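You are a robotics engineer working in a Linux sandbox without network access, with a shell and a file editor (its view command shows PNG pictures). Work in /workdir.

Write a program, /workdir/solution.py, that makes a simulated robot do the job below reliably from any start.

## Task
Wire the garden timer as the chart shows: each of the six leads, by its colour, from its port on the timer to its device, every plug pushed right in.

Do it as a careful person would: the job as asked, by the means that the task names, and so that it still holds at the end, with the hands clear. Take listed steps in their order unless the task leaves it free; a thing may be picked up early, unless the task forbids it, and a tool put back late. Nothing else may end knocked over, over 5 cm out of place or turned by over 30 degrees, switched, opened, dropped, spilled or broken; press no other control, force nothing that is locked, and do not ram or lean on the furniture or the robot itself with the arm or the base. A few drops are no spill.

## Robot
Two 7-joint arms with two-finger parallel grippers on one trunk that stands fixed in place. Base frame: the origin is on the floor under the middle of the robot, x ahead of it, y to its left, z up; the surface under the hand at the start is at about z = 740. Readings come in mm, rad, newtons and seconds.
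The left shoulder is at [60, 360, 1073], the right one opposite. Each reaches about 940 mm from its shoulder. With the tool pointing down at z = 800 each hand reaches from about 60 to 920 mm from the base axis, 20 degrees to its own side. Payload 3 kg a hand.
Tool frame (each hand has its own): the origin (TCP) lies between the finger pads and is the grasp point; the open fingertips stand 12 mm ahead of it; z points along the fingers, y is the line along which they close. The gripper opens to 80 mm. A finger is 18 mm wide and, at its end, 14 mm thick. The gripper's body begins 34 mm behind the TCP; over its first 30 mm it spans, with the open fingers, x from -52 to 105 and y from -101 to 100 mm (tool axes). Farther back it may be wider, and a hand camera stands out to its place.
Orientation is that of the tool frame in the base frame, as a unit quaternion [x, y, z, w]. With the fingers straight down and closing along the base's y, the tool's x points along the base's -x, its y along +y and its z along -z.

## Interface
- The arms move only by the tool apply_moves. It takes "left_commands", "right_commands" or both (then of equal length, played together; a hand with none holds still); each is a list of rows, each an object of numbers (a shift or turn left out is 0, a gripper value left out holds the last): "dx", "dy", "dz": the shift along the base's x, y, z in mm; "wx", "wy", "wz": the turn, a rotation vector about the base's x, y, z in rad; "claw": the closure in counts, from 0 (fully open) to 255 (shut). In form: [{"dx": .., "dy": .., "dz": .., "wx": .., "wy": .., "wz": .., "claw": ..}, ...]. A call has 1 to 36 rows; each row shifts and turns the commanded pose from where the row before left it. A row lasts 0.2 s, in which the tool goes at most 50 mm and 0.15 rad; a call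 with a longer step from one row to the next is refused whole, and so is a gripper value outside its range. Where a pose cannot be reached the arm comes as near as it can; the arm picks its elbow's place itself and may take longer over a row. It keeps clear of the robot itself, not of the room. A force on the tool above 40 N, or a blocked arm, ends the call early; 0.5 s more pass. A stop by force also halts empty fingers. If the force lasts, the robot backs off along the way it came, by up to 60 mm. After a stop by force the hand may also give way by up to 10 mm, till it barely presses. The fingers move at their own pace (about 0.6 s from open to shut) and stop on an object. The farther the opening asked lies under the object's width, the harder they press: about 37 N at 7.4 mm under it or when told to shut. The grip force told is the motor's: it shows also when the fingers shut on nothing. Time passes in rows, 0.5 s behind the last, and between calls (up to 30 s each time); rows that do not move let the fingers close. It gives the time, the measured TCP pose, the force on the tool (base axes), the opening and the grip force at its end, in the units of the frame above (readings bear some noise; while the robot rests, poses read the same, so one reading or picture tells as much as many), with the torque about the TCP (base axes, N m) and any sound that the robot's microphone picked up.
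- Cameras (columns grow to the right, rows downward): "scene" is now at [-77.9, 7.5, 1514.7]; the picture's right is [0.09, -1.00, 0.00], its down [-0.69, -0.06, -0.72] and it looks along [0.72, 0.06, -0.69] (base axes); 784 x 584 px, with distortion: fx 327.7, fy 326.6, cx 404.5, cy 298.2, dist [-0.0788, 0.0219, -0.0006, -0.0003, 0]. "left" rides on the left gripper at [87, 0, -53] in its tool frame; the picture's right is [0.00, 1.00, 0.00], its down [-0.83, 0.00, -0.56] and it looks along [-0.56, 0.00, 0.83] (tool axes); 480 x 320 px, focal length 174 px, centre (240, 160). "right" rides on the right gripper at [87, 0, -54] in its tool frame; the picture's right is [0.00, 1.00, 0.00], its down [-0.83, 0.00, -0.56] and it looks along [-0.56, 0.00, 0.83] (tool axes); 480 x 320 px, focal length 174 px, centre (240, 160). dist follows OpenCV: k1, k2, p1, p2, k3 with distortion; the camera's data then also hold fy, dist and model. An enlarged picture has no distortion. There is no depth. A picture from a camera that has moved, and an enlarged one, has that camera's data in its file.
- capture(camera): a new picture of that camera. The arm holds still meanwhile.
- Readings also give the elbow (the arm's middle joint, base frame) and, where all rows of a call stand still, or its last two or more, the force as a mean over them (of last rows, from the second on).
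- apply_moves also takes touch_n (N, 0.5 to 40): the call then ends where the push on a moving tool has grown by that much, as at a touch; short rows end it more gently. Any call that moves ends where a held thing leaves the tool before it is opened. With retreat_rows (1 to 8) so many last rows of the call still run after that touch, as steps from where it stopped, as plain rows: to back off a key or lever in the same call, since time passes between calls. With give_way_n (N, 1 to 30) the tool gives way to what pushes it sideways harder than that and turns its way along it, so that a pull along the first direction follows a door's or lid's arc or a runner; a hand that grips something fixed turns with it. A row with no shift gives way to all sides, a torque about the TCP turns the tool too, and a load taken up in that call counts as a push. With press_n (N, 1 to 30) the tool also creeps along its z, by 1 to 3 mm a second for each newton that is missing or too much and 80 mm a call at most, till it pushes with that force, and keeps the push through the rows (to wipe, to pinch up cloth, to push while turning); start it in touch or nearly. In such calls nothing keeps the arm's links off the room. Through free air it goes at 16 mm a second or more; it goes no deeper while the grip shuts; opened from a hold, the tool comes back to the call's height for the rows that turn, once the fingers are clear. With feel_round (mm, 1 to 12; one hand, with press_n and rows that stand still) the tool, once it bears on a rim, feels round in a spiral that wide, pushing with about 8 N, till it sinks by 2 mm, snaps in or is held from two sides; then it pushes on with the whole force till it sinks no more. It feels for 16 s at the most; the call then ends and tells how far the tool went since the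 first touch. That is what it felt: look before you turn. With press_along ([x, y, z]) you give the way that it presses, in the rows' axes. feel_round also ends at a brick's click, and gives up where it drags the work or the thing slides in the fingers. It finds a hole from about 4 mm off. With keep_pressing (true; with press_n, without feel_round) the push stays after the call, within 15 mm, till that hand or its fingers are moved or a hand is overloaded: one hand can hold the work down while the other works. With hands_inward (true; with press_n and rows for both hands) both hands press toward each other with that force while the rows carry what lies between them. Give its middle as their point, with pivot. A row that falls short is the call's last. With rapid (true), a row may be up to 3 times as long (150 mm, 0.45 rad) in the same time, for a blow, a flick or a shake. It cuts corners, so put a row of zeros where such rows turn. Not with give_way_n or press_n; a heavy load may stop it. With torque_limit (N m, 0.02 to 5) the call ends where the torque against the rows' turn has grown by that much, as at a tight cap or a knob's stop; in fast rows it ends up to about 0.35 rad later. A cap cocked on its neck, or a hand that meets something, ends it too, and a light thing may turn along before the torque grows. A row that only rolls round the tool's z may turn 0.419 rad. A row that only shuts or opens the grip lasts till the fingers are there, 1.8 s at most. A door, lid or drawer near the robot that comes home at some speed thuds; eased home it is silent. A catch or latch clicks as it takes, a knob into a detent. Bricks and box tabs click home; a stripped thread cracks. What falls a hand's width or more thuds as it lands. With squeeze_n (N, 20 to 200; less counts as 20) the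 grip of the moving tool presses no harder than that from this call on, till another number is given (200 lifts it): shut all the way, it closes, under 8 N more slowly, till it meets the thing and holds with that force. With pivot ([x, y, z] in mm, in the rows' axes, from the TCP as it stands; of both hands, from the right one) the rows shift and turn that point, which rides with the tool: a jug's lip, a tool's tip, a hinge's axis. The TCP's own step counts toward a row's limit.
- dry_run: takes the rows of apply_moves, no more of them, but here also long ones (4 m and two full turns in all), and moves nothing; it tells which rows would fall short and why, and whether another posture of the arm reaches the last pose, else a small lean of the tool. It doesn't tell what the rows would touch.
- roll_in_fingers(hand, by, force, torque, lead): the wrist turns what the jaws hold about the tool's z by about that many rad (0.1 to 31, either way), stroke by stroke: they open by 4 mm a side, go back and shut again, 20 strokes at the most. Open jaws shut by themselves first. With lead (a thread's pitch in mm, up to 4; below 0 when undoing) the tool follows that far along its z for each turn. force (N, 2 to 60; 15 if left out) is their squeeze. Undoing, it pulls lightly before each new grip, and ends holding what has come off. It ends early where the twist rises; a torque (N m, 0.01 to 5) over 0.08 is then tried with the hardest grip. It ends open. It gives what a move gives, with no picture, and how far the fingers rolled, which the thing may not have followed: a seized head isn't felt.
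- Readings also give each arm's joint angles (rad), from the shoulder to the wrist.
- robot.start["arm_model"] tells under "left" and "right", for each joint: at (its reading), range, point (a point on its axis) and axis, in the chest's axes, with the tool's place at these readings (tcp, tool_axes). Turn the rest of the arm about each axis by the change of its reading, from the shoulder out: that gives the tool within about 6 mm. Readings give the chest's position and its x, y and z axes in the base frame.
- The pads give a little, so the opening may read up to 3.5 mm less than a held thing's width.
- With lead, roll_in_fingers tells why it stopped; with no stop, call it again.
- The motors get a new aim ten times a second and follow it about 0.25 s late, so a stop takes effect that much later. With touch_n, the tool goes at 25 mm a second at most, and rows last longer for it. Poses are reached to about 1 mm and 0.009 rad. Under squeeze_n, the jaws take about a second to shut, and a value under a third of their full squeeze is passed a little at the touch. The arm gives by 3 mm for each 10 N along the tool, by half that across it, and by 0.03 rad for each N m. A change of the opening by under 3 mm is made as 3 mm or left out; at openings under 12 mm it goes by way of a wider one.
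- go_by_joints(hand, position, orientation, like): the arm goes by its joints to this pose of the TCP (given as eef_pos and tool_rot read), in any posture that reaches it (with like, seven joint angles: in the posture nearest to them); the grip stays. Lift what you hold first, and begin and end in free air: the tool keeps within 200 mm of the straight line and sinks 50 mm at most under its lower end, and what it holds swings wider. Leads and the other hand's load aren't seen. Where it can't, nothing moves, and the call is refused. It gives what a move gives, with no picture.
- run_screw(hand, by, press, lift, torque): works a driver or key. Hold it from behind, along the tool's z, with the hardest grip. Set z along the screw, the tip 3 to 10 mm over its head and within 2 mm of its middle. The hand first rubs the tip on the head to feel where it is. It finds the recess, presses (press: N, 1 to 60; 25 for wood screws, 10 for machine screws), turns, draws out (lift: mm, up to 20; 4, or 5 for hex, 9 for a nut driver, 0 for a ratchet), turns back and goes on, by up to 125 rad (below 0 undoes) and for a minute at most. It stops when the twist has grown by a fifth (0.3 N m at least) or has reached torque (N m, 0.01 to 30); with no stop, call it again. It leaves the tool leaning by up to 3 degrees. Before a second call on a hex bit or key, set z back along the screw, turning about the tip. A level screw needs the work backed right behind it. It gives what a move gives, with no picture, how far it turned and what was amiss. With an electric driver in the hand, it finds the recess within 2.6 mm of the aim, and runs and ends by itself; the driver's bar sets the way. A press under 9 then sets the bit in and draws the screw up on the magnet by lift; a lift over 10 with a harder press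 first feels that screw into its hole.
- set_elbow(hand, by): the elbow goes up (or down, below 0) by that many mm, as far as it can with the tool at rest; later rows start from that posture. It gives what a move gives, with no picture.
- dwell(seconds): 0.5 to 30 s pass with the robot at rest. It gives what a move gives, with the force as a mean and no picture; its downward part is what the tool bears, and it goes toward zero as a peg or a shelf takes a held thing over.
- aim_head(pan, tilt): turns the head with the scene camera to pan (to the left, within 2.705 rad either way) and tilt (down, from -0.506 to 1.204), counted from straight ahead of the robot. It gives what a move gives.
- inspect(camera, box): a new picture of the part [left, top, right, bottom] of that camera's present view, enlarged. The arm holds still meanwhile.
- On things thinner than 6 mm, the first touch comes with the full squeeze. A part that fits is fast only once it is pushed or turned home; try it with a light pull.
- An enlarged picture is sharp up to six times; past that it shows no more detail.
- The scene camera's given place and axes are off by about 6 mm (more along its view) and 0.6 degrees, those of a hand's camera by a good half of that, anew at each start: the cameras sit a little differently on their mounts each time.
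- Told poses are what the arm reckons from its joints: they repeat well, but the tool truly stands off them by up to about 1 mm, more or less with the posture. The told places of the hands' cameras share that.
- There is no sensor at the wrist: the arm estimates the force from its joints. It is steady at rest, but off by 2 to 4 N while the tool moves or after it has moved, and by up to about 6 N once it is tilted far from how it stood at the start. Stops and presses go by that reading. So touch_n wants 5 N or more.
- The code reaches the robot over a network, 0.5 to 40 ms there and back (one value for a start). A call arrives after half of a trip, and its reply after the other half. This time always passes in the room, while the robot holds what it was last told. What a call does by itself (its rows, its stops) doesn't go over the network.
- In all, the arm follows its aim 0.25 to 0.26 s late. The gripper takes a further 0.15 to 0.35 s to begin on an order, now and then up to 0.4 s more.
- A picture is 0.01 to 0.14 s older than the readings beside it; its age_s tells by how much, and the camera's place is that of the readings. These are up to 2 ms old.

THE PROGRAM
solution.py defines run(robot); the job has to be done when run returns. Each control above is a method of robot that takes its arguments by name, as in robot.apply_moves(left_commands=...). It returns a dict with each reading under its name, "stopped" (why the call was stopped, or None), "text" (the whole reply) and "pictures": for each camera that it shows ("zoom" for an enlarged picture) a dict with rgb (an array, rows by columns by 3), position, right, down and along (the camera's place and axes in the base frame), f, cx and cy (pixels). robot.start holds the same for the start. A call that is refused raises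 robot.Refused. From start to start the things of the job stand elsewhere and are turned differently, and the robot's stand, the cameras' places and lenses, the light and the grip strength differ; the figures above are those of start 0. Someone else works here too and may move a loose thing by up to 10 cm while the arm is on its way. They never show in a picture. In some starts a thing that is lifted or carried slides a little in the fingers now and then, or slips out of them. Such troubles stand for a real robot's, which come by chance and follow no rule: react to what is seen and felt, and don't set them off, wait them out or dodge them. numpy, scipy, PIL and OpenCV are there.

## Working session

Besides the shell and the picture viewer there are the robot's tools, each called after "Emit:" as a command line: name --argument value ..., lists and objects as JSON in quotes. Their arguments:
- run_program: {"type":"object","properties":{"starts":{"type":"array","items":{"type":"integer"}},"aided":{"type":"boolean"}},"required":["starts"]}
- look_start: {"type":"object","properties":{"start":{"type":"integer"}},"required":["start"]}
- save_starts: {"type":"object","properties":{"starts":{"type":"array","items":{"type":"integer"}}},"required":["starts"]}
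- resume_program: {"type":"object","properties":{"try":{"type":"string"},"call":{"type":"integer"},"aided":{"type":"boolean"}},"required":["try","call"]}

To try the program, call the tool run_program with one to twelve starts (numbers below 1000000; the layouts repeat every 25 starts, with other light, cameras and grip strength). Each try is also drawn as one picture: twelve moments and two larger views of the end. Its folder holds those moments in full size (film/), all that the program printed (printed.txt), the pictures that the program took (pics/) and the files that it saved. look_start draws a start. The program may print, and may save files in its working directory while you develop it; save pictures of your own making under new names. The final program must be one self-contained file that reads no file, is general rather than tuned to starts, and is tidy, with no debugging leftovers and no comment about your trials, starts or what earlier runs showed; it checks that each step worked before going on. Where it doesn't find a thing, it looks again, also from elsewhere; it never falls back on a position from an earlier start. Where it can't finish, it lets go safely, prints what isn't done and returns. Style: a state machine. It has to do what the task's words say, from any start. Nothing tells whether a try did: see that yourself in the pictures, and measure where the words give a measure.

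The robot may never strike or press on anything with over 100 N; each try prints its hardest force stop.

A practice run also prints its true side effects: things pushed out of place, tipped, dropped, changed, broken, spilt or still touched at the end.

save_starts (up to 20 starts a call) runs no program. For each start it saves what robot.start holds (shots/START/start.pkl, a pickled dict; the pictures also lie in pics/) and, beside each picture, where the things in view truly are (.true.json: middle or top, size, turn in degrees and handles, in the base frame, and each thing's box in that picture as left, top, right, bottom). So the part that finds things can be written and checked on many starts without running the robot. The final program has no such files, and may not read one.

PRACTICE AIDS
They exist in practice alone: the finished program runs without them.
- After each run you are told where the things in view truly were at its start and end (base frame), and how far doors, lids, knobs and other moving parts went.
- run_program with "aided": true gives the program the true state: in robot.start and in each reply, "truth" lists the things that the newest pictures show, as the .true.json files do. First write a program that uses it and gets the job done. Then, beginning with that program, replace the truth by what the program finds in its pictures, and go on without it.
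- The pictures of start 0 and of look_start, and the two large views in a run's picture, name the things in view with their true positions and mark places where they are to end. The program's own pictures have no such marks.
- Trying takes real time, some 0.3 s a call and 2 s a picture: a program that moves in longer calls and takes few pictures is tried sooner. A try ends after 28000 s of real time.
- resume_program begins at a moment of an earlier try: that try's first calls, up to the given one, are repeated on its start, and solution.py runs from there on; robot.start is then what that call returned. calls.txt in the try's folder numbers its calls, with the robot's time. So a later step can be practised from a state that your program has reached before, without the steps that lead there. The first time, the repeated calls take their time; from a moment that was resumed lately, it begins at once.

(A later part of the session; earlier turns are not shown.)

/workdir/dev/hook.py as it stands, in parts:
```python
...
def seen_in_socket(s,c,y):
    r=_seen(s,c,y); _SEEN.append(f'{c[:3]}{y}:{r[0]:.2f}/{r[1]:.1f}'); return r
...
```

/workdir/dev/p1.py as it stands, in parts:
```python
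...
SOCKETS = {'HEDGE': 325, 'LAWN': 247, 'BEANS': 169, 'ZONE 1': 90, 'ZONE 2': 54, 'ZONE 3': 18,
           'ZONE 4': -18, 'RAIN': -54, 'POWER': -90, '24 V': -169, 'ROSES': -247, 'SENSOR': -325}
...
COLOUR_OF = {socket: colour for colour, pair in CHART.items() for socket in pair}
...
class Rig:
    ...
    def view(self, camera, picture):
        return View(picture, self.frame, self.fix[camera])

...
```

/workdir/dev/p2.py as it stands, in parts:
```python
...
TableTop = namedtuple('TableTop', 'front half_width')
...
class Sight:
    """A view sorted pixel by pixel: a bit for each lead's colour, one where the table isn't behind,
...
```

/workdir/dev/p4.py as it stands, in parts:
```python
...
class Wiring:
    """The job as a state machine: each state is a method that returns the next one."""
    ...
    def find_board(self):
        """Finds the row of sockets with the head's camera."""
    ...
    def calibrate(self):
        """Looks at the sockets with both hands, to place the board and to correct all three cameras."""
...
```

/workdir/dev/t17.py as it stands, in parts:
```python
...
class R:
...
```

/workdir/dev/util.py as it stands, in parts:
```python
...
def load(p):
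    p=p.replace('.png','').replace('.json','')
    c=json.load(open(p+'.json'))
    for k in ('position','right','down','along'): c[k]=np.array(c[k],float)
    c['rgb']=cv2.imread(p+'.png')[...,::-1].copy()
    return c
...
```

Emit:
run_program --starts '[24,62,63,64,65,66,67,68,69,70,71,72]'

```text
start 24: the program ran to its end; ended at 2059 s after 1067 calls; force stops 1, the hardest at 40 N; side effects: none; picture: runs/052_start24/film.png
truly, at the start (base frame, mm): green lead middle [625.0, -192.0, 742.0]; green plug middle [660.0, -22.0, 746.0], turned 159.0 degrees; green plug middle [668.0, -109.0, 746.0], turned 173.0 degrees; yellow lead middle [569.0, 267.0, 743.0]; yellow plug middle [584.0, 99.0, 746.0], turned -169.0 degrees; yellow plug middle [605.0, 171.0, 746.0], turned 13.0 degrees; red lead middle [704.0, 295.0, 742.0]; red plug middle [701.0, 127.0, 746.0], turned -180.0 degrees; red plug middle [730.0, 194.0, 746.0], turned 8.0 degrees; blue lead middle [583.0, -203.0, 744.0]; blue plug middle [579.0, -35.0, 746.0], turned -3.0 degrees; blue plug middle [609.0, -103.0, 746.0], turned -6.0 degrees; white lead middle [612.0, 315.0, 743.0]; white plug middle [655.0, 156.0, 746.0], turned -158.0 degrees; white plug middle [665.0, 221.0, 746.0], turned 151.0 degrees; black lead middle [711.0, -164.0, 742.0]
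truly, at the end (base frame, mm): green lead middle [657.0, 252.0, 760.0]; green plug middle [762.0, 140.0, 787.0], turned 88.0 degrees; green plug middle [762.0, 297.0, 786.0], turned -85.0 degrees; yellow lead middle [676.0, 222.0, 759.0]; yellow plug middle [762.0, 375.0, 787.0], turned 91.0 degrees; yellow plug middle [762.0, 104.0, 787.0], turned 90.0 degrees; red lead middle [663.0, -74.0, 768.0]; red plug middle [762.0, 68.0, 787.0], turned 91.0 degrees; red plug middle [762.0, -197.0, 787.0], turned -97.0 degrees; blue lead middle [680.0, 141.0, 771.0]; blue plug middle [761.0, 32.0, 786.0], turned 93.0 degrees; blue plug middle [762.0, 219.0, 787.0], turned 90.0 degrees; white lead middle [676.0, -157.0, 767.0]; white plug middle [762.0, -4.0, 787.0], turned 91.0 degrees; white plug middle [762.0, -275.0, 787.0], turned 90.0 degrees; black lead middle [656.0, -32.0, 760.0]
All twelve plugs are right in.

start 62: the program ran to its end; ended at 1926 s after 992 calls; force stops 0; side effects: none; picture: runs/052_start62/film.png
truly, at the start (base frame, mm): green lead middle [668.0, -287.0, 742.0]; green plug middle [610.0, -125.0, 746.0], turned -171.0 degrees; green plug middle [662.0, -189.0, 746.0], turned 70.0 degrees; yellow lead middle [591.0, 153.0, 743.0]; yellow plug middle [555.0, -11.0, 746.0], turned 171.0 degrees; yellow plug middle [600.0, 50.0, 746.0], turned -3.0 degrees; red lead middle [695.0, 192.0, 743.0]; red plug middle [721.0, 27.0, 746.0], turned -167.0 degrees; red plug middle [739.0, 97.0, 746.0], turned 17.0 degrees; blue lead middle [598.0, -403.0, 742.0]; blue plug middle [568.0, -238.0, 746.0], turned 14.0 degrees; blue plug middle [607.0, -300.0, 746.0], turned 156.0 degrees; white lead middle [637.0, 201.0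, 744.0]; white plug middle [631.0, 38.0, 746.0], turned 169.0 degrees; white plug middle [660.0, 95.0, 746.0], turned 7.0 degrees; black lead middle [712.0, -360.0, 743.0]
truly, at the end (base frame, mm): green lead middle [652.0, 94.0, 763.0]; green plug middle [762.0, -10.0, 787.0], turned 89.0 degrees; green plug middle [762.0, 147.0, 787.0], turned -89.0 degrees; yellow lead middle [670.0, 78.0, 760.0]; yellow plug middle [762.0, 225.0, 787.0], turned -76.0 degrees; yellow plug middle [761.0, -46.0, 787.0], turned 76.0 degrees; red lead middle [656.0, -218.0, 761.0]; red plug middle [762.0, -82.0, 787.0], turned 87.0 degrees; red plug middle [762.0, -347.0, 787.0], turned -92.0 degrees; blue lead middle [662.0, 5.0, 759.0]; blue plug middle [762.0, -118.0, 787.0], turned 89.0 degrees; blue plug middle [762.0, 69.0, 787.0], turned 91.0 degrees; white lead middle [664.0, -303.0, 771.0]; white plug middle [761.0, -154.0, 787.0], turned 92.0 degrees; white plug middle [762.0, -425.0, 787.0], turned -95.0 degrees; black lead middle [653.0, -187.0, 761.0]
All twelve plugs are right in.

start 63: the program ran to its end; ended at 1927 s after 960 calls; force stops 0; side effects: none; picture: runs/052_start63/film.png
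truly, at the start (base frame, mm): green lead middle [606.0, -263.0, 744.0]; green plug middle [659.0, -104.0, 746.0], turned 160.0 degrees; green plug middle [674.0, -180.0, 746.0], turned 152.0 degrees; yellow lead middle [564.0, 188.0, 744.0]; yellow plug middle [549.0, 20.0, 746.0], turned -179.0 degrees; yellow plug middle [571.0, 86.0, 746.0], turned 179.0 degrees; red lead middle [639.0, 210.0, 744.0]; red plug middle [726.0, 69.0, 746.0], turned 35.0 degrees; red plug middle [716.0, 137.0, 746.0], turned 37.0 degrees; blue lead middle [583.0, -249.0, 743.0]; blue plug middle [567.0, -81.0, 746.0], turned 165.0 degrees; blue plug middle [602.0, -149.0, 746.0], turned -179.0 degrees; white lead middle [614.0, 161.0, 742.0]; white plug middle [646.0, -2.0, 746.0], turned 19.0 degrees; white plug middle [660.0, 66.0, 746.0], turned -168.0 degrees; black lead middle [672.0, -253.0, 742.0]
truly, at the end (base frame, mm): green lead middle [651.0, 142.0, 759.0]; green plug middle [762.0, 40.0, 787.0], turned 86.0 degrees; green plug middle [762.0, 197.0, 787.0], turned -88.0 degrees; yellow lead middle [675.0, 134.0, 759.0]; yellow plug middle [762.0, 275.0, 787.0], turned 111.0 degrees; yellow plug middle [762.0, 4.0, 787.0], turned 81.0 degrees; red lead middle [662.0, -178.0, 769.0]; red plug middle [761.0, -32.0, 787.0], turned 92.0 degrees; red plug middle [762.0, -297.0, 787.0], turned -90.0 degrees; blue lead middle [667.0, 27.0, 762.0]; blue plug middle [762.0, 119.0, 787.0], turned 95.0 degrees; blue plug middle [762.0, -68.0, 787.0], turned -92.0 degrees; white lead middle [665.0, -250.0, 777.0]; white plug middle [761.0, -104.0, 787.0], turned 91.0 degrees; white plug middle [762.0, -375.0, 788.0], turned -77.0 degrees; black lead middle [643.0, -214.0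, 760.0]
All twelve plugs are right in.

start 64: the program ran to its end; ended at 1929 s after 983 calls; force stops 0; side effects: none; picture: runs/052_start64/film.png
truly, at the start (base frame, mm): green lead middle [639.0, -295.0, 742.0]; green plug middle [653.0, -128.0, 746.0], turned 160.0 degrees; green plug middle [675.0, -197.0, 746.0], turned 167.0 degrees; yellow lead middle [538.0, 308.0, 739.0]; yellow plug middle [592.0, 149.0, 746.0], turned -156.0 degrees; yellow plug middle [595.0, 222.0, 746.0], turned -156.0 degrees; red lead middle [710.0, 280.0, 742.0]; red plug middle [713.0, 113.0, 746.0], turned -177.0 degrees; red plug middle [739.0, 181.0, 746.0], turned 11.0 degrees; blue lead middle [561.0, -251.0, 742.0]; blue plug middle [551.0, -84.0, 746.0], turned 8.0 degrees; blue plug middle [582.0, -150.0, 746.0], turned 149.0 degrees; white lead middle [616.0, 265.0, 742.0]; white plug middle [639.0, 99.0, 746.0], turned 179.0 degrees; white plug middle [656.0, 170.0, 746.0], turned -171.0 degrees; black lead middle [698.0, -138.0, 742.0]
truly, at the end (base frame, mm): green lead middle [653.0, 200.0, 763.0]; green plug middle [762.0, 90.0, 787.0], turned 89.0 degrees; green plug middle [762.0, 246.0, 787.0], turned 91.0 degrees; yellow lead middle [652.0, 174.0, 760.0]; yellow plug middle [762.0, 324.0, 787.0], turned -88.0 degrees; yellow plug middle [761.0, 54.0, 787.0], turned 74.0 degrees; red lead middle [658.0, -122.0, 767.0]; red plug middle [761.0, 17.0, 787.0], turned 92.0 degrees; red plug middle [762.0, -247.0, 787.0], turned -89.0 degrees; blue lead middle [651.0, 92.0, 765.0]; blue plug middle [762.0, -18.0, 787.0], turned 89.0 degrees; blue plug middle [762.0, 168.0, 787.0], turned -87.0 degrees; white lead middle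 [668.0, -202.0, 773.0]; white plug middle [761.0, -55.0, 787.0], turned 92.0 degrees; white plug middle [762.0, -325.0, 787.0], turned 91.0 degrees; black lead middle [652.0, -106.0, 758.0]
All twelve plugs are right in.

start 65: the program ran to its end; ended at 2004 s after 1038 calls; force stops 0; side effects: none; picture: runs/052_start65/film.png
truly, at the start (base frame, mm): green lead middle [645.0, -209.0, 742.0]; green plug middle [635.0, -42.0, 746.0], turned 168.0 degrees; green plug middle [667.0, -107.0, 746.0], turned 175.0 degrees; yellow lead middle [556.0, 241.0, 742.0]; yellow plug middle [554.0, 73.0, 746.0], turned 178.0 degrees; yellow plug middle [582.0, 140.0, 746.0], turned -179.0 degrees; red lead middle [713.0, 265.0, 742.0]; red plug middle [720.0, 98.0, 746.0], turned 161.0 degrees; red plug middle [744.0, 166.0, 746.0], turned 14.0 degrees; blue lead middle [570.0, -201.0, 742.0]; blue plug middle [568.0, -34.0, 746.0], turned 5.0 degrees; blue plug middle [596.0, -101.0, 746.0], turned 147.0 degrees; white lead middle [679.0, 364.0, 743.0]; white plug middle [641.0, 200.0, 746.0], turned 169.0 degrees; white plug middle [683.0, 261.0, 746.0], turned -176.0 degrees; black lead middle [705.0, -141.0, 742.0]
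truly, at the end (base frame, mm): green lead middle [654.0, 249.0, 764.0]; green plug middle [762.0, 140.0, 787.0], turned 89.0 degrees; green plug middle [762.0, 297.0, 787.0], turned 90.0 degrees; yellow lead middle [673.0, 222.0, 763.0]; yellow plug middle [762.0, 375.0, 787.0], turned 92.0 degrees; yellow plug middle [762.0, 104.0, 787.0], turned -91.0 degrees; red lead middle [663.0, -82.0, 774.0]; red plug middle [762.0, 67.0, 787.0], turned 92.0 degrees; red plug middle [762.0, -197.0, 787.0], turned 90.0 degrees; blue lead middle [658.0, 151.0, 760.0]; blue plug middle [762.0, 32.0, 787.0], turned 89.0 degrees; blue plug middle [762.0, 219.0, 787.0], turned -89.0 degrees; white lead middle [666.0, -151.0, 768.0]; white plug middle [761.0, -5.0, 787.0], turned 92.0 degrees; white plug middle [762.0, -275.0, 787.0], turned 89.0 degrees; black lead middle [651.0, -55.0, 759.0]
take: the fingers stand 0.0 mm apart on the red lead
All twelve plugs are right in.

start 66: the program ran to its end; ended at 2026 s after 1021 calls; force stops 0; side effects: none; picture: runs/052_start66/film.png
truly, at the start (base frame, mm): green lead middle [590.0, -168.0, 745.0]; green plug middle [643.0, -14.0, 746.0], turned 152.0 degrees; green plug middle [652.0, -87.0, 746.0], turned 158.0 degrees; yellow lead middle [523.0, 243.0, 734.0]; yellow plug middle [578.0, 85.0, 746.0], turned -154.0 degrees; yellow plug middle [579.0, 158.0, 746.0], turned -154.0 degrees; red lead middle [692.0, 250.0, 742.0]; red plug middle [707.0, 83.0, 746.0], turned -174.0 degrees; red plug middle [728.0, 153.0, 746.0], turned 14.0 degrees; blue lead middle [620.0, -317.0, 742.0]; blue plug middle [562.0, -159.0, 746.0], turned 174.0 degrees; blue plug middle [611.0, -213.0, 746.0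], turned -179.0 degrees; white lead middle [605.0, 239.0, 742.0]; white plug middle [646.0, 76.0, 746.0], turned -164.0 degrees; white plug middle [656.0, 148.0, 746.0], turned -164.0 degrees; black lead middle [732.0, -213.0, 742.0]
truly, at the end (base frame, mm): green lead middle [656.0, 176.0, 759.0]; green plug middle [762.0, 90.0, 787.0], turned 87.0 degrees; green plug middle [762.0, 247.0, 787.0], turned 88.0 degrees; yellow lead middle [647.0, 185.0, 759.0]; yellow plug middle [761.0, 325.0, 786.0], turned 84.0 degrees; yellow plug middle [761.0, 54.0, 787.0], turned -95.0 degrees; red lead middle [663.0, -129.0, 772.0]; red plug middle [762.0, 17.0, 787.0], turned 92.0 degrees; red plug middle [762.0, -247.0, 787.0], turned -93.0 degrees; blue lead middle [659.0, 109.0, 762.0]; blue plug middle [761.0, -18.0, 787.0], turned 89.0 degrees; blue plug middle [762.0, 169.0, 787.0], turned 91.0 degrees; white lead middle [663.0, -200.0, 783.0]; white plug middle [761.0, -54.0, 787.0], turned 91.0 degrees; white plug middle [761.0, -325.0, 787.0], turned 92.0 degrees; black lead middle [652.0, -86.0, 764.0]
The yellow plug doesn't go into HEDGE; it is taken anew.
All twelve plugs are right in.

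start 67: the program ran to its end; ended at 2057 s after 1063 calls; force stops 0; side effects: none; picture: runs/052_start67/film.png
truly, at the start (base frame, mm): green lead middle [615.0, -211.0, 742.0]; green plug middle [615.0, -43.0, 746.0], turned 6.0 degrees; green plug middle [642.0, -111.0, 746.0], turned 171.0 degrees; yellow lead middle [564.0, 214.0, 742.0]; yellow plug middle [560.0, 46.0, 746.0], turned 176.0 degrees; yellow plug middle [589.0, 113.0, 746.0], turned 179.0 degrees; red lead middle [702.0, 228.0, 742.0]; red plug middle [702.0, 60.0, 746.0], turned -179.0 degrees; red plug middle [729.0, 128.0, 746.0], turned 9.0 degrees; blue lead middle [571.0, -300.0, 743.0]; blue plug middle [561.0, -131.0, 746.0], turned 5.0 degrees; blue plug middle [595.0, -200.0, 746.0], turned -170.0 degrees; white lead middle [592.0, 142.0, 743.0]; white plug middle [583.0, -23.0, 746.0], turned 176.0 degrees; white plug middle [617.0, 41.0, 746.0], turned 178.0 degrees; black lead middle [733.0, -181.0, 742.0]
truly, at the end (base frame, mm): green lead middle [653.0, 192.0, 761.0]; green plug middle [762.0, 90.0, 787.0], turned 89.0 degrees; green plug middle [762.0, 247.0, 787.0], turned -90.0 degrees; yellow lead middle [664.0, 175.0, 770.0]; yellow plug middle [762.0, 325.0, 787.0], turned 91.0 degrees; yellow plug middle [761.0, 54.0, 787.0], turned -92.0 degrees; red lead middle [659.0, -126.0, 773.0]; red plug middle [761.0, 17.0, 787.0], turned 92.0 degrees; red plug middle [762.0, -247.0, 787.0], turned -90.0 degrees; blue lead middle [653.0, 93.0, 763.0]; blue plug middle [762.0, -18.0, 787.0], turned 89.0 degrees; blue plug middle [762.0, 169.0, 787.0], turned -89.0 degrees; white lead middle [660.0, -194.0, 770.0]; white plug middle [761.0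, -55.0, 787.0], turned -90.0 degrees; white plug middle [762.0, -325.0, 787.0], turned -91.0 degrees; black lead middle [643.0, -106.0, 762.0]
All twelve plugs are right in.

start 68: the program ran to its end; ended at 2071 s after 1076 calls; force stops 0; side effects: none; picture: runs/052_start68/film.png
truly, at the start (base frame, mm): green lead middle [658.0, -192.0, 745.0]; green plug middle [653.0, -27.0, 746.0], turned 0.0 degrees; green plug middle [686.0, -93.0, 746.0], turned 178.0 degrees; yellow lead middle [563.0, 229.0, 742.0]; yellow plug middle [570.0, 61.0, 746.0], turned -179.0 degrees; yellow plug middle [594.0, 130.0, 746.0], turned -177.0 degrees; red lead middle [722.0, 257.0, 742.0]; red plug middle [699.0, 91.0, 746.0], turned 174.0 degrees; red plug middle [736.0, 154.0, 746.0], turned 2.0 degrees; blue lead middle [640.0, -234.0, 743.0]; blue plug middle [614.0, -67.0, 746.0], turned 11.0 degrees; blue plug middle [651.0, -132.0, 746.0], turned 2.0 degrees; white lead middle [656.0, 363.0, 742.0]; white plug middle [660.0, 195.0, 746.0], turned -176.0 degrees; white plug middle [685.0, 263.0, 746.0], turned -177.0 degrees; black lead middle [694.0, -238.0, 743.0]
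truly, at the end (base frame, mm): green lead middle [650.0, 196.0, 774.0]; green plug middle [762.0, 140.0, 787.0], turned -88.0 degrees; green plug middle [762.0, 297.0, 787.0], turned -89.0 degrees; yellow lead middle [675.0, 225.0, 761.0]; yellow plug middle [762.0, 375.0, 787.0], turned 92.0 degrees; yellow plug middle [761.0, 104.0, 787.0], turned -91.0 degrees; red lead middle [674.0, -81.0, 764.0]; red plug middle [761.0, 68.0, 786.0], turned 94.0 degrees; red plug middle [762.0, -197.0, 787.0], turned 90.0 degrees; blue lead middle [654.0, 145.0, 760.0]; blue plug middle [762.0, 32.0, 787.0], turned 90.0 degrees; blue plug middle [762.0, 219.0, 788.0], turned 91.0 degrees; white lead middle [661.0, -147.0, 766.0]; white plug middle [761.0, -4.0, 787.0], turned 93.0 degrees; white plug middle [762.0, -275.0, 787.0], turned -91.0 degrees; black lead middle [655.0, -33.0, 760.0]
All twelve plugs are right in.

start 69: the program ran to its end; ended at 1990 s after 1002 calls; force stops 0; side effects: none; picture: runs/052_start69/film.png
truly, at the start (base frame, mm): green lead middle [624.0, -288.0, 743.0]; green plug middle [648.0, -116.0, 746.0], turned 146.0 degrees; green plug middle [664.0, -202.0, 746.0], turned -13.0 degrees; yellow lead middle [561.0, 248.0, 742.0]; yellow plug middle [585.0, 82.0, 746.0], turned -174.0 degrees; yellow plug middle [603.0, 153.0, 746.0], turned -172.0 degrees; red lead middle [713.0, 234.0, 742.0]; red plug middle [711.0, 66.0, 746.0], turned -179.0 degrees; red plug middle [739.0, 133.0, 746.0], turned 9.0 degrees; blue lead middle [526.0, -156.0, 732.0]; blue plug middle [568.0, 4.0, 746.0], turned -24.0 degrees; blue plug middle [573.0, -68.0, 746.0], turned -23.0 degrees; white lead middle [628.0, 139.0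, 742.0]; white plug middle [655.0, -25.0, 746.0], turned -158.0 degrees; white plug middle [654.0, 47.0, 746.0], turned -154.0 degrees; black lead middle [656.0, -226.0, 746.0]
truly, at the end (base frame, mm): green lead middle [646.0, 172.0, 764.0]; green plug middle [761.0, 90.0, 787.0], turned 89.0 degrees; green plug middle [762.0, 247.0, 787.0], turned -89.0 degrees; yellow lead middle [668.0, 181.0, 768.0]; yellow plug middle [762.0, 325.0, 787.0], turned 91.0 degrees; yellow plug middle [762.0, 54.0, 787.0], turned -91.0 degrees; red lead middle [659.0, -127.0, 771.0]; red plug middle [762.0, 17.0, 787.0], turned 92.0 degrees; red plug middle [762.0, -247.0, 787.0], turned -90.0 degrees; blue lead middle [696.0, 105.0, 770.0]; blue plug middle [762.0, -18.0, 786.0], turned -102.0 degrees; blue plug middle [762.0, 169.0, 787.0], turned -91.0 degrees; white lead middle [662.0, -202.0, 784.0]; white plug middle [762.0, -55.0, 787.0], turned 92.0 degrees; white plug middle [762.0, -325.0, 787.0], turned -91.0 degrees; black lead middle [639.0, -164.0, 759.0]
All twelve plugs are right in.

start 70: the program ran to its end; ended at 1886 s after 1010 calls; force stops 0; side effects: none; picture: runs/052_start70/film.png
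truly, at the start (base frame, mm): green lead middle [604.0, -283.0, 742.0]; green plug middle [641.0, -120.0, 746.0], turned 153.0 degrees; green plug middle [653.0, -192.0, 746.0], turned 159.0 degrees; yellow lead middle [516.0, 268.0, 726.0]; yellow plug middle [567.0, 111.0, 746.0], turned -155.0 degrees; yellow plug middle [569.0, 184.0, 746.0], turned -155.0 degrees; red lead middle [669.0, 236.0, 743.0]; red plug middle [728.0, 79.0, 746.0], turned 27.0 degrees; red plug middle [729.0, 152.0, 746.0], turned 21.0 degrees; blue lead middle [518.0, -172.0, 727.0]; blue plug middle [578.0, -18.0, 746.0], turned -30.0 degrees; blue plug middle [573.0, -91.0, 746.0], turned -30.0 degrees; white lead middle [661.0, 301.0, 744.0]; white plug middle [618.0, 139.0, 746.0], turned -7.0 degrees; white plug middle [649.0, 200.0, 746.0], turned -117.0 degrees; black lead middle [693.0, -221.0, 742.0]
truly, at the end (base frame, mm): green lead middle [653.0, 195.0, 758.0]; green plug middle [762.0, 90.0, 787.0], turned 90.0 degrees; green plug middle [762.0, 247.0, 787.0], turned -88.0 degrees; yellow lead middle [679.0, 160.0, 765.0]; yellow plug middle [761.0, 324.0, 787.0], turned 88.0 degrees; yellow plug middle [761.0, 54.0, 787.0], turned 89.0 degrees; red lead middle [668.0, -127.0, 764.0]; red plug middle [761.0, 17.0, 787.0], turned 94.0 degrees; red plug middle [762.0, -247.0, 787.0], turned 89.0 degrees; blue lead middle [654.0, 91.0, 757.0]; blue plug middle [762.0, -18.0, 787.0], turned -90.0 degrees; blue plug middle [762.0, 168.0, 786.0], turned 49.0 degrees; white lead middle [672.0, -181.0, 766.0]; white plug middle [761.0, -325.0, 787.0], turned -84.0 degrees; white plug middle [762.0, -54.0, 787.0], turned 89.0 degrees; black lead middle [658.0, -85.0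, 761.0]
take: the fingers stand 6.2 mm apart on the blue lead
lay_down: the white lead was held up
All twelve plugs are right in.

start 71: the program ran to its end; ended at 1936 s after 969 calls; force stops 0; side effects: none; picture: runs/052_start71/film.png
truly, at the start (base frame, mm): green lead middle [616.0, -325.0, 745.0]; green plug middle [650.0, -160.0, 746.0], turned -16.0 degrees; green plug middle [650.0, -232.0, 746.0], turned 1.0 degrees; yellow lead middle [544.0, 85.0, 742.0]; yellow plug middle [558.0, -83.0, 746.0], turned -171.0 degrees; yellow plug middle [579.0, -13.0, 746.0], turned -171.0 degrees; red lead middle [673.0, 157.0, 743.0]; red plug middle [728.0, 0.0, 746.0], turned -157.0 degrees; red plug middle [736.0, 73.0, 746.0], turned 16.0 degrees; blue lead middle [583.0, -351.0, 745.0]; blue plug middle [550.0, -194.0, 746.0], turned -7.0 degrees; blue plug middle [593.0, -241.0, 746.0], turned 1.0 degrees; white lead middle [701.0, 114.0, 743.0]; white plug middle [636.0, -42.0, 746.0], turned -15.0 degrees; white plug middle [686.0, 14.0, 746.0], turned -28.0 degrees; black lead middle [651.0, -334.0, 744.0]
truly, at the end (base frame, mm): green lead middle [653.0, 40.0, 762.0]; green plug middle [762.0, 147.0, 787.0], turned 90.0 degrees; green plug middle [762.0, -10.0, 787.0], turned 93.0 degrees; yellow lead middle [649.0, 80.0, 762.0]; yellow plug middle [762.0, 225.0, 787.0], turned -84.0 degrees; yellow plug middle [762.0, -46.0, 787.0], turned -86.0 degrees; red lead middle [676.0, -231.0, 760.0]; red plug middle [762.0, -83.0, 787.0], turned 92.0 degrees; red plug middle [762.0, -347.0, 787.0], turned 91.0 degrees; blue lead middle [660.0, 0.0, 759.0]; blue plug middle [762.0, -118.0, 787.0], turned 88.0 degrees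; blue plug middle [762.0, 69.0, 787.0], turned -89.0 degrees; white lead middle [670.0, -288.0, 776.0]; white plug middle [761.0, -425.0, 786.0], turned 81.0 degrees; white plug middle [762.0, -154.0, 787.0], turned -88.0 degrees; black lead middle [648.0, -244.0, 766.0]
All twelve plugs are right in.

start 72: the program ran to its end; ended at 2108 s after 1086 calls; force stops 0; side effects: none; picture: runs/052_start72/film.png
truly, at the start (base frame, mm): green lead middle [637.0, -290.0, 743.0]; green plug middle [664.0, -129.0, 746.0], turned 170.0 degrees; green plug middle [676.0, -189.0, 746.0], turned 161.0 degrees; yellow lead middle [594.0, 247.0, 742.0]; yellow plug middle [599.0, 80.0, 746.0], turned -177.0 degrees; yellow plug middle [627.0, 148.0, 746.0], turned -175.0 degrees; red lead middle [730.0, 258.0, 742.0]; red plug middle [706.0, 92.0, 746.0], turned 173.0 degrees; red plug middle [743.0, 155.0, 746.0], turned 1.0 degrees; blue lead middle [603.0, -184.0, 743.0]; blue plug middle [577.0, -13.0, 746.0], turned 177.0 degrees; blue plug middle [615.0, -88.0, 746.0], turned -172.0 degrees; white lead middle [620.0, 190.0, 743.0]; white plug middle [646.0, 24.0, 746.0], turned -167.0 degrees; white plug middle [663.0, 95.0, 746.0], turned -167.0 degrees; black lead middle [712.0, -209.0, 742.0]
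truly, at the end (base frame, mm): green lead middle [679.0, 209.0, 767.0]; green plug middle [762.0, 247.0, 786.0], turned 91.0 degrees; green plug middle [762.0, 90.0, 787.0], turned -88.0 degrees; yellow lead middle [660.0, 209.0, 766.0]; yellow plug middle [762.0, 325.0, 787.0], turned 93.0 degrees; yellow plug middle [762.0, 54.0, 787.0], turned -93.0 degrees; red lead middle [666.0, -127.0, 770.0]; red plug middle [762.0, 17.0, 786.0], turned -101.0 degrees; red plug middle [762.0, -247.0, 787.0], turned -91.0 degrees; blue lead middle [659.0, 104.0, 762.0]; blue plug middle [762.0, -18.0, 787.0], turned 89.0 degrees; blue plug middle [762.0, 168.0, 787.0], turned 91.0 degrees; white lead middle [663.0, -199.0, 767.0]; white plug middle [761.0, -54.0, 787.0], turned 91.0 degrees; white plug middle [762.0, -325.0, 787.0], turned -92.0 degrees; black lead middle [657.0, -74.0, 764.0]
take: the fingers stand 0.0 mm apart on the red lead
All twelve plugs are right in.
```

```bash
cd /workdir/dev; cat tops.py; ls ../runs/052_start24 ../runs/052_start24/film; ls ../runs/052_start24/pics | tail -40
```

```text
# top mosaics for a run without the hook
from t17 import *
def tops(d):
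    fs=sorted(glob.glob(d+'/pics/*_zoom.png'),key=lambda f:int(f.split('/')[-1].split('_')[0]))
    ins=[int(l.split()[0]) for l in open(d+'/calls.txt') if l.split()[-1]=='inspect']
    r=R(); r.pics=[load(f) for f in fs[:23]]
    w=Wiring.__new__(Wiring); w.rig=r
    def stop(): raise Done
    w.go_to_lookouts=stop
    try: w.find_board(); w.calibrate()
    except Done: pass
    sc=[i for i,f in enumerate(fs) if i>=28 and json.load(open(f[:-3]+'json'))['position'][2]>1400]
    g=plane(np.arange(40.,-300,-1),np.arange(620.,-620,-1),10)
    for n in range(min(45,len(sc)//3)):
        out=np.zeros(g.shape,np.uint8)
        for i in sc[3*n:3*n+3]:
            im,sh=r.view('scene',load(fs[i])).sample(g); out[sh]=im[sh]
        cv2.putText(out,f'call {ins[sc[3*n]]} pic {sc[3*n]}',(80,14),0,0.5,(255,0,255),1)
        cv2.imwrite(f'{d}/top{n+1:02d}.jpg',out[...,::-1])
    print(d,len(fs),len(sc)//3,r.frame.origin)
for a in sys.argv[1:]: tops('/workdir/runs/'+a)
../runs/052_start24:
calls.txt
film
film.png
pics
printed.txt
solution.py

../runs/052_start24/film:
00_0s.png
01_58s.png
02_134s.png
03_210s.png
04_300s.png
05_486s.png
06_686s.png
07_1066s.png
08_1264s.png
09_1485s.png
10_1834s.png
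11_2059s.png
965_left.json
965_left.png
966_zoom.json
966_zoom.png
967_zoom.json
967_zoom.png
968_zoom.json
968_zoom.png
969_zoom.json
969_zoom.png
970_zoom.json
970_zoom.png
971_zoom.json
971_zoom.png
972_zoom.json
972_zoom.png
973_zoom.json
973_zoom.png
974_zoom.json
974_zoom.png
975_zoom.json
975_zoom.png
976_zoom.json
976_zoom.png
977_zoom.json
977_zoom.png
978_zoom.json
978_zoom.png
979_zoom.json
979_zoom.png
981_zoom.json
981_zoom.png
983_zoom.json
983_zoom.png
985_zoom.json
985_zoom.png
990_zoom.json
990_zoom.png
992_zoom.json
992_zoom.png
```

View /workdir/runs/052_start24/film.png

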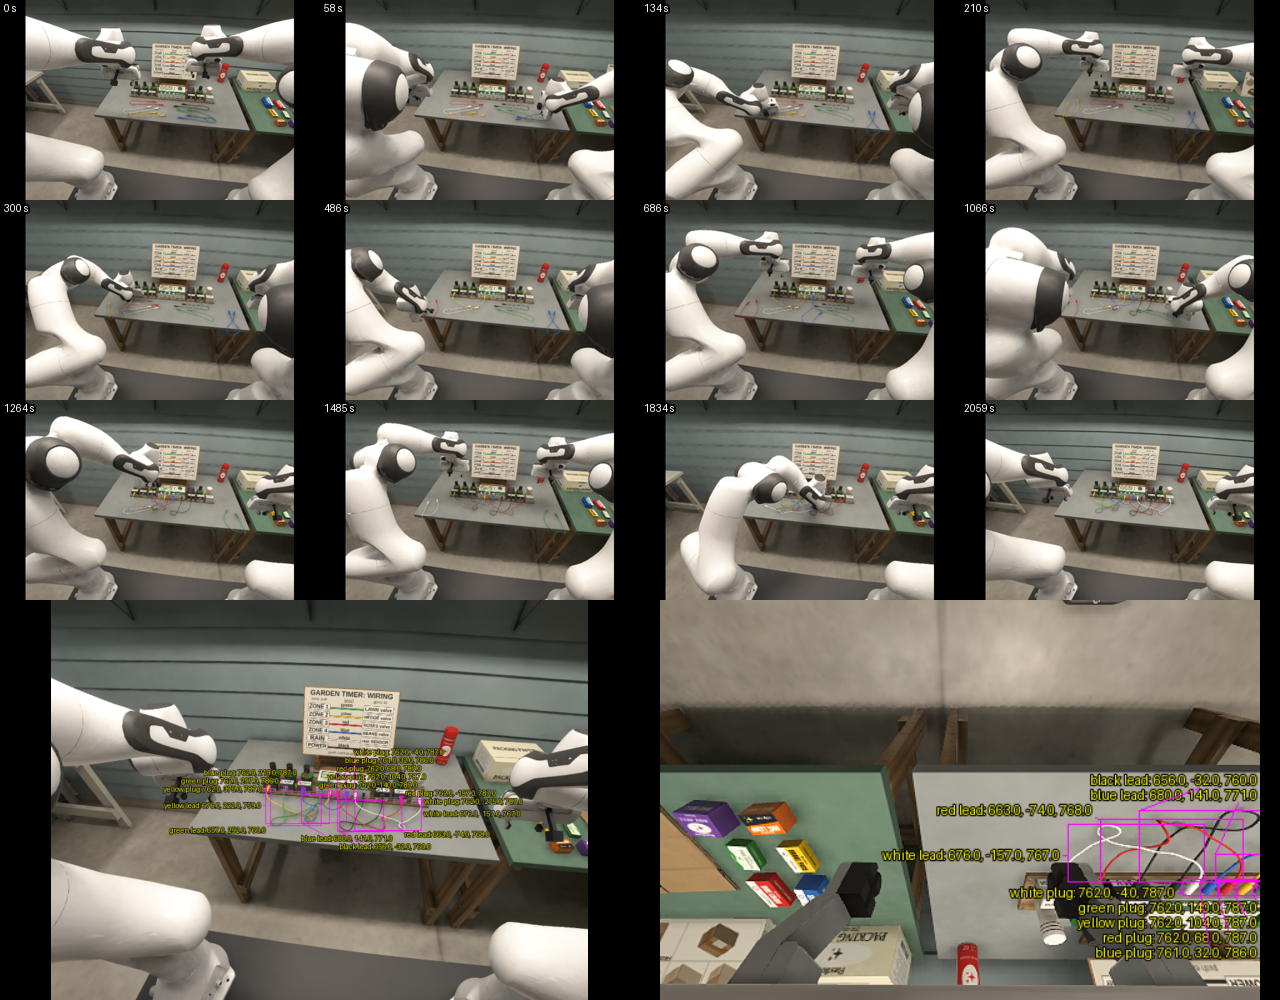

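```bash
cd /workdir/dev; cat > t30.py <<'E'
import glob,cv2,numpy as np,sys
tiles=[]
for d in sorted(glob.glob(f'/workdir/runs/{sys.argv[1]}_start*')):
    fs=sorted(glob.glob(d+'/pics/*_zoom.png'),key=lambda f:int(f.split('/')[-1].split('_')[0]))
    im=cv2.imread(fs[-14+3]); im=cv2.resize(cv2.rotate(im,cv2.ROTATE_180),(400,267))
    cv2.putText(im,d.split('_')[-1],(5,18),0,0.6,(255,0,255),2); tiles.append(im)
while len(tiles)%4: tiles.append(0*tiles[0])
cv2.imwrite('v/black.png',np.vstack([np.hstack(tiles[i:i+4]) for i in range(0,len(tiles),4)]))
E
python t30.py 052; ls -d ../runs/05[12]_* ../runs/049_start48 | tr '\n' ' '
```

```text
../runs/049_start48 ../runs/051_start150 ../runs/051_start151 ../runs/051_start152 ../runs/051_start153 ../runs/051_start154 ../runs/051_start155 ../runs/051_start156 ../runs/051_start157 ../runs/051_start158 ../runs/051_start159 ../runs/051_start160 ../runs/051_start161 ../runs/052_start24 ../runs/052_start62 ../runs/052_start63 ../runs/052_start64 ../runs/052_start65 ../runs/052_start66 ../runs/052_start67 ../runs/052_start68 ../runs/052_start69 ../runs/052_start70 ../runs/052_start71 ../runs/052_start72 
```

View /workdir/dev/v/black.png

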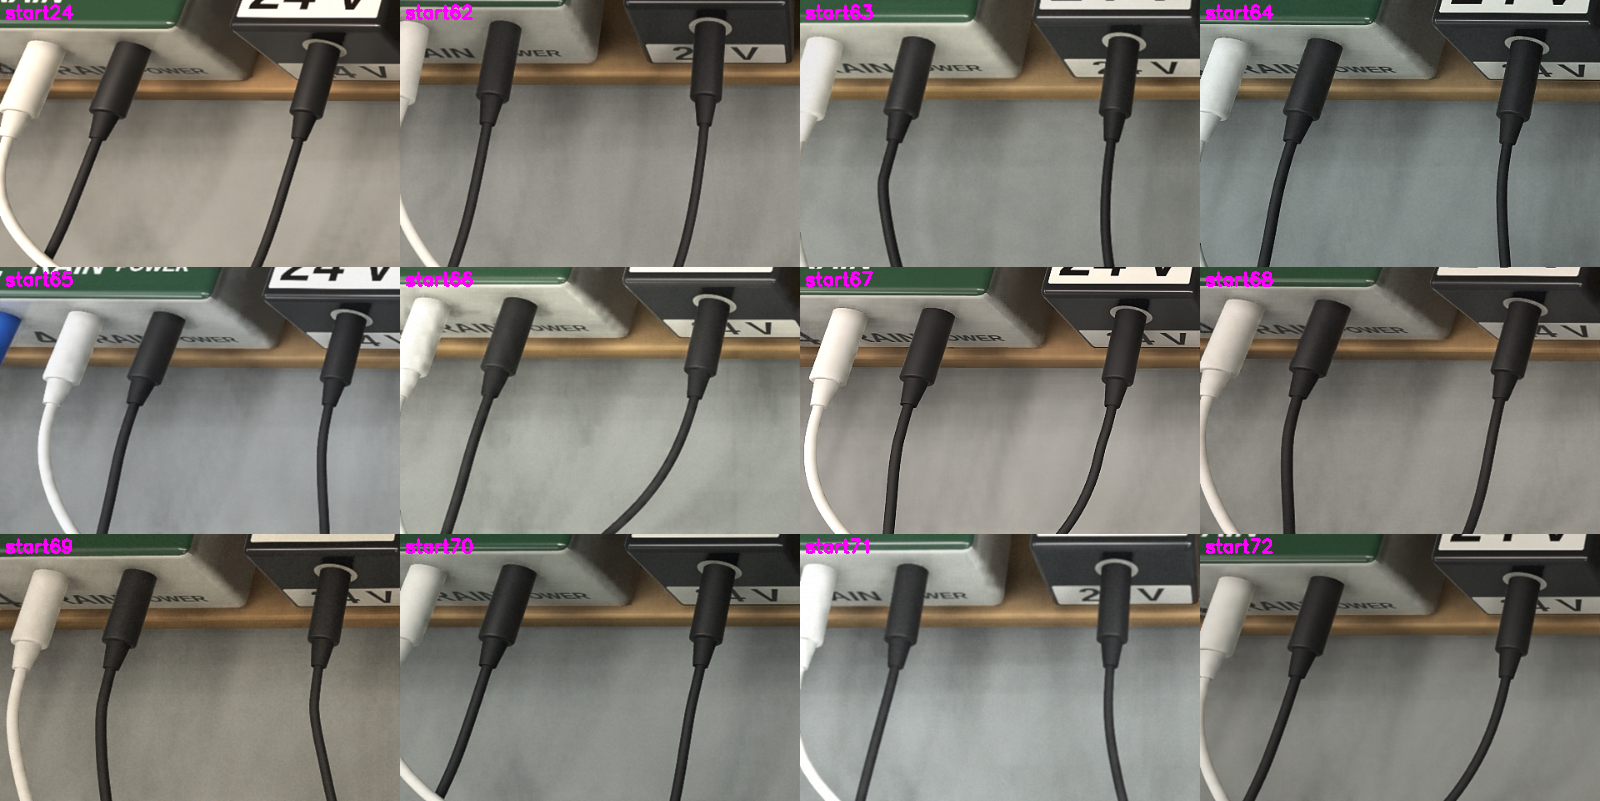

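```bash
cd /workdir/dev; sed -n 1,40p t17.py; cat > t31.py <<'E'
from t17 import *
for d in sorted(glob.glob(f'/workdir/runs/052_start*')):
    fs=sorted(glob.glob(d+'/pics/*_zoom.png'),key=lambda f:int(f.split('/')[-1].split('_')[0]))
    r=R(); r.pics=[load(f) for f in fs[:23]]
    w=Wiring.__new__(Wiring); w.rig=r
    def stop(): raise Done
    w.go_to_lookouts=stop
    try: w.find_board(); w.calibrate()
    except Done: pass
    names=list(SOCKETS); res=[]
    for f,group in zip(fs[-14:-9],(names[:2], names[2:4], names[4:8], names[8:10], names[10:])):
        p=load(f); cam='left' if p['position'][1]>0 else 'right'
        s=Sight(r.view(cam,p),TableTop(-240.,600.))
        for n in group:
            sc,out=seen_in_socket([s],COLOUR_OF[n],SOCKETS[n]); res.append((n,sc,out))
    print(d.split('_')[-1],'black:',[f'{o:.1f}({s:.2f})' for n,s,o in res if COLOUR_OF[n]=='black'],'others:',' '.join(f'{o:.1f}' for n,s,o in res if COLOUR_OF[n]!='black' and s>0.6))
E
python t31.py 2>&1 | tail -14
cat > t32.py <<'E'
import glob,cv2,numpy as np,sys
ds=sorted(glob.glob('/workdir/runs/05[12]_start*')+['/workdir/runs/049_start48'],key=lambda d:int(d.split('start')[-1])%25)
tiles=[]
for d in ds:
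    im=cv2.imread(sorted(glob.glob(d+'/film/*.png'))[-1]); 
    h,w=im.shape[:2]
    t=cv2.resize(im[int(h*.16):int(h*.56),int(w*.36):int(w*.76)],(384,288),interpolation=cv2.INTER_CUBIC)
    cv2.putText(t,str(int(d.split('start')[-1])%25),(5,18),0,0.6,(255,0,255),2); tiles.append(t)
print(im.shape,len(tiles))
cv2.imwrite('v/charts.png',np.vstack([np.hstack(tiles[i:i+5]) for i in range(0,25,5)]))
E
python t32.py
```

```text
from off import *
from multiprocessing import Pool
cv2.setNumThreads(1)
class R:
    def __init__(s): s.frame=Frame(); s.fix={c:np.zeros(7) for c in ('scene','left','right')}
    view=Rig.view
    def move_both(s,*a,**k): pass
    def parked(s,h): return None
    def look(s,c,pts): return s.view(c,s.pics.pop(0))
class Done(Exception): pass
def one(a):
    d,rolled=a
    fs=sorted(glob.glob(d+'/pics/*_zoom.png'),key=lambda f:int(f.split('/')[-1].split('_')[0]))[:23]
    r=R(); r.pics=[load(f) for f in fs]
    if rolled:
        g=np.random.default_rng(int(d.split('start')[1])+int(rolled*1000)); E={c:g.normal(size=6)*rolled*np.array([6,6,10,.0105,.0105,.0105])*(1 if c==0 else .55) for c in range(3)}
        for i,p in enumerate(r.pics):
            e=E[0 if i<3 else 1+(i-3)//2%2]; A=np.column_stack([p['right'],p['down'],p['along']]); M=Rotation.from_rotvec(A@e[3:]).as_matrix(); p['position']=p['position']+A@e[:3]
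            for k in('right','down','along'): p[k]=M@p[k]
    w=Wiring.__new__(Wiring); w.rig=r
    def stop(): raise Done
    w.go_to_lookouts=stop
    log=[]
    import off
    ad=off.adjust
    def spy(rig,s):
        c=Counter(c for c,_,f in s for _ in f); y=rig.frame.yaw; ok=ad(rig,s); log.append(f"{c['scene']}/{c['left']}/{c['right']}:{ok:.2f}"); return ok
    off.adjust=spy
    y0=99
    try:
        w.find_board(); y0=r.frame.yaw; w.calibrate()
    except Done: res='ok'
    except Setback as e: res=str(e)+str(Counter(c for c,_,f in w.sightings for _ in f) if hasattr(w,'sightings') else '')
    off.adjust=ad
    spread={'scene':[6,6,12,.012,.012,.012,.01]}
    mx=max(np.abs(r.fix[c]/spread.get(c,[4,4,6,.006,.006,.006,.01])).max() for c in r.fix)
    return f"{d.split('/')[-1]} {rolled} y0 {y0:.1f} {' '.join(log[:1]+log[4:5]+log[6:])} {F(r.frame.origin)} {r.frame.yaw:.2f} max {mx:.1f} {res}"
if __name__=='__main__':
    rolls=eval(sys.argv[1])
    ds=[d for p in sys.argv[2:] for d in sorted(glob.glob('/workdir/runs/'+p))]
start24 black: ['-1.5(0.98)', '-2.1(1.00)'] others: -1.1 -1.4 -1.3 -1.7 -1.2 -1.5 -1.3 -2.9 -2.0 -2.7
start62 black: ['-2.2(1.00)', '-2.2(1.00)'] others: -1.6 -2.3 -2.0 -2.0 -1.5 -1.6 -1.9 -1.9 -2.0 -2.8
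start63 black: ['-2.3(1.00)', '-2.5(1.00)'] others: -2.3 -3.2 -2.8 -2.6 -2.3 -2.0 -2.3 -2.2 -2.1 -2.4
start64 black: ['-1.8(1.00)', '-1.9(1.00)'] others: -1.7 -2.7 -2.3 -2.4 -1.7 -1.9 -2.4 -2.5 -1.8 -1.7
start65 black: ['-1.7(0.99)', '-2.5(1.00)'] others: -1.6 -2.3 -2.2 -2.3 -1.7 -1.9 -1.8 -1.9 -2.3 -2.6
start66 black: ['-2.1(1.00)', '-1.8(1.00)'] others: -1.6 -2.7 -2.2 -2.2 -1.5 -1.8 -1.8 -2.7 -1.6 -1.4
start67 black: ['-1.6(0.95)', '-2.0(0.98)'] others: -1.8 -2.5 -2.1 -2.2 -1.5 -1.7 -2.0 -2.4 -2.1 -2.2
start68 black: ['-2.4(1.00)', '-2.3(1.00)'] others: -1.9 -2.4 -2.4 -1.9 -1.4 -1.0 -1.5 -2.3 -2.4 -2.7
start69 black: ['-2.2(1.00)', '-2.4(1.00)'] others: -1.4 -2.1 -1.4 -1.5 -1.4 -1.2 -1.8 -2.9 -2.4 -2.2
start70 black: ['-1.9(1.00)', '-2.0(1.00)'] others: -1.8 -2.2 -1.6 -2.1 -1.4 -1.4 -1.6 -2.6 -2.0 -1.8
start71 black: ['-2.2(1.00)', '-2.2(1.00)'] others: -1.6 -2.6 -2.3 -2.6 -1.4 -1.7 -1.5 -2.1 -2.0 -2.4
start72 black: ['-1.8(1.00)', '-1.7(1.00)'] others: -1.8 -2.2 -2.2 -2.3 -2.1 -1.7 -2.2 -2.7 -1.8 -1.7
(400, 640, 3) 25
```

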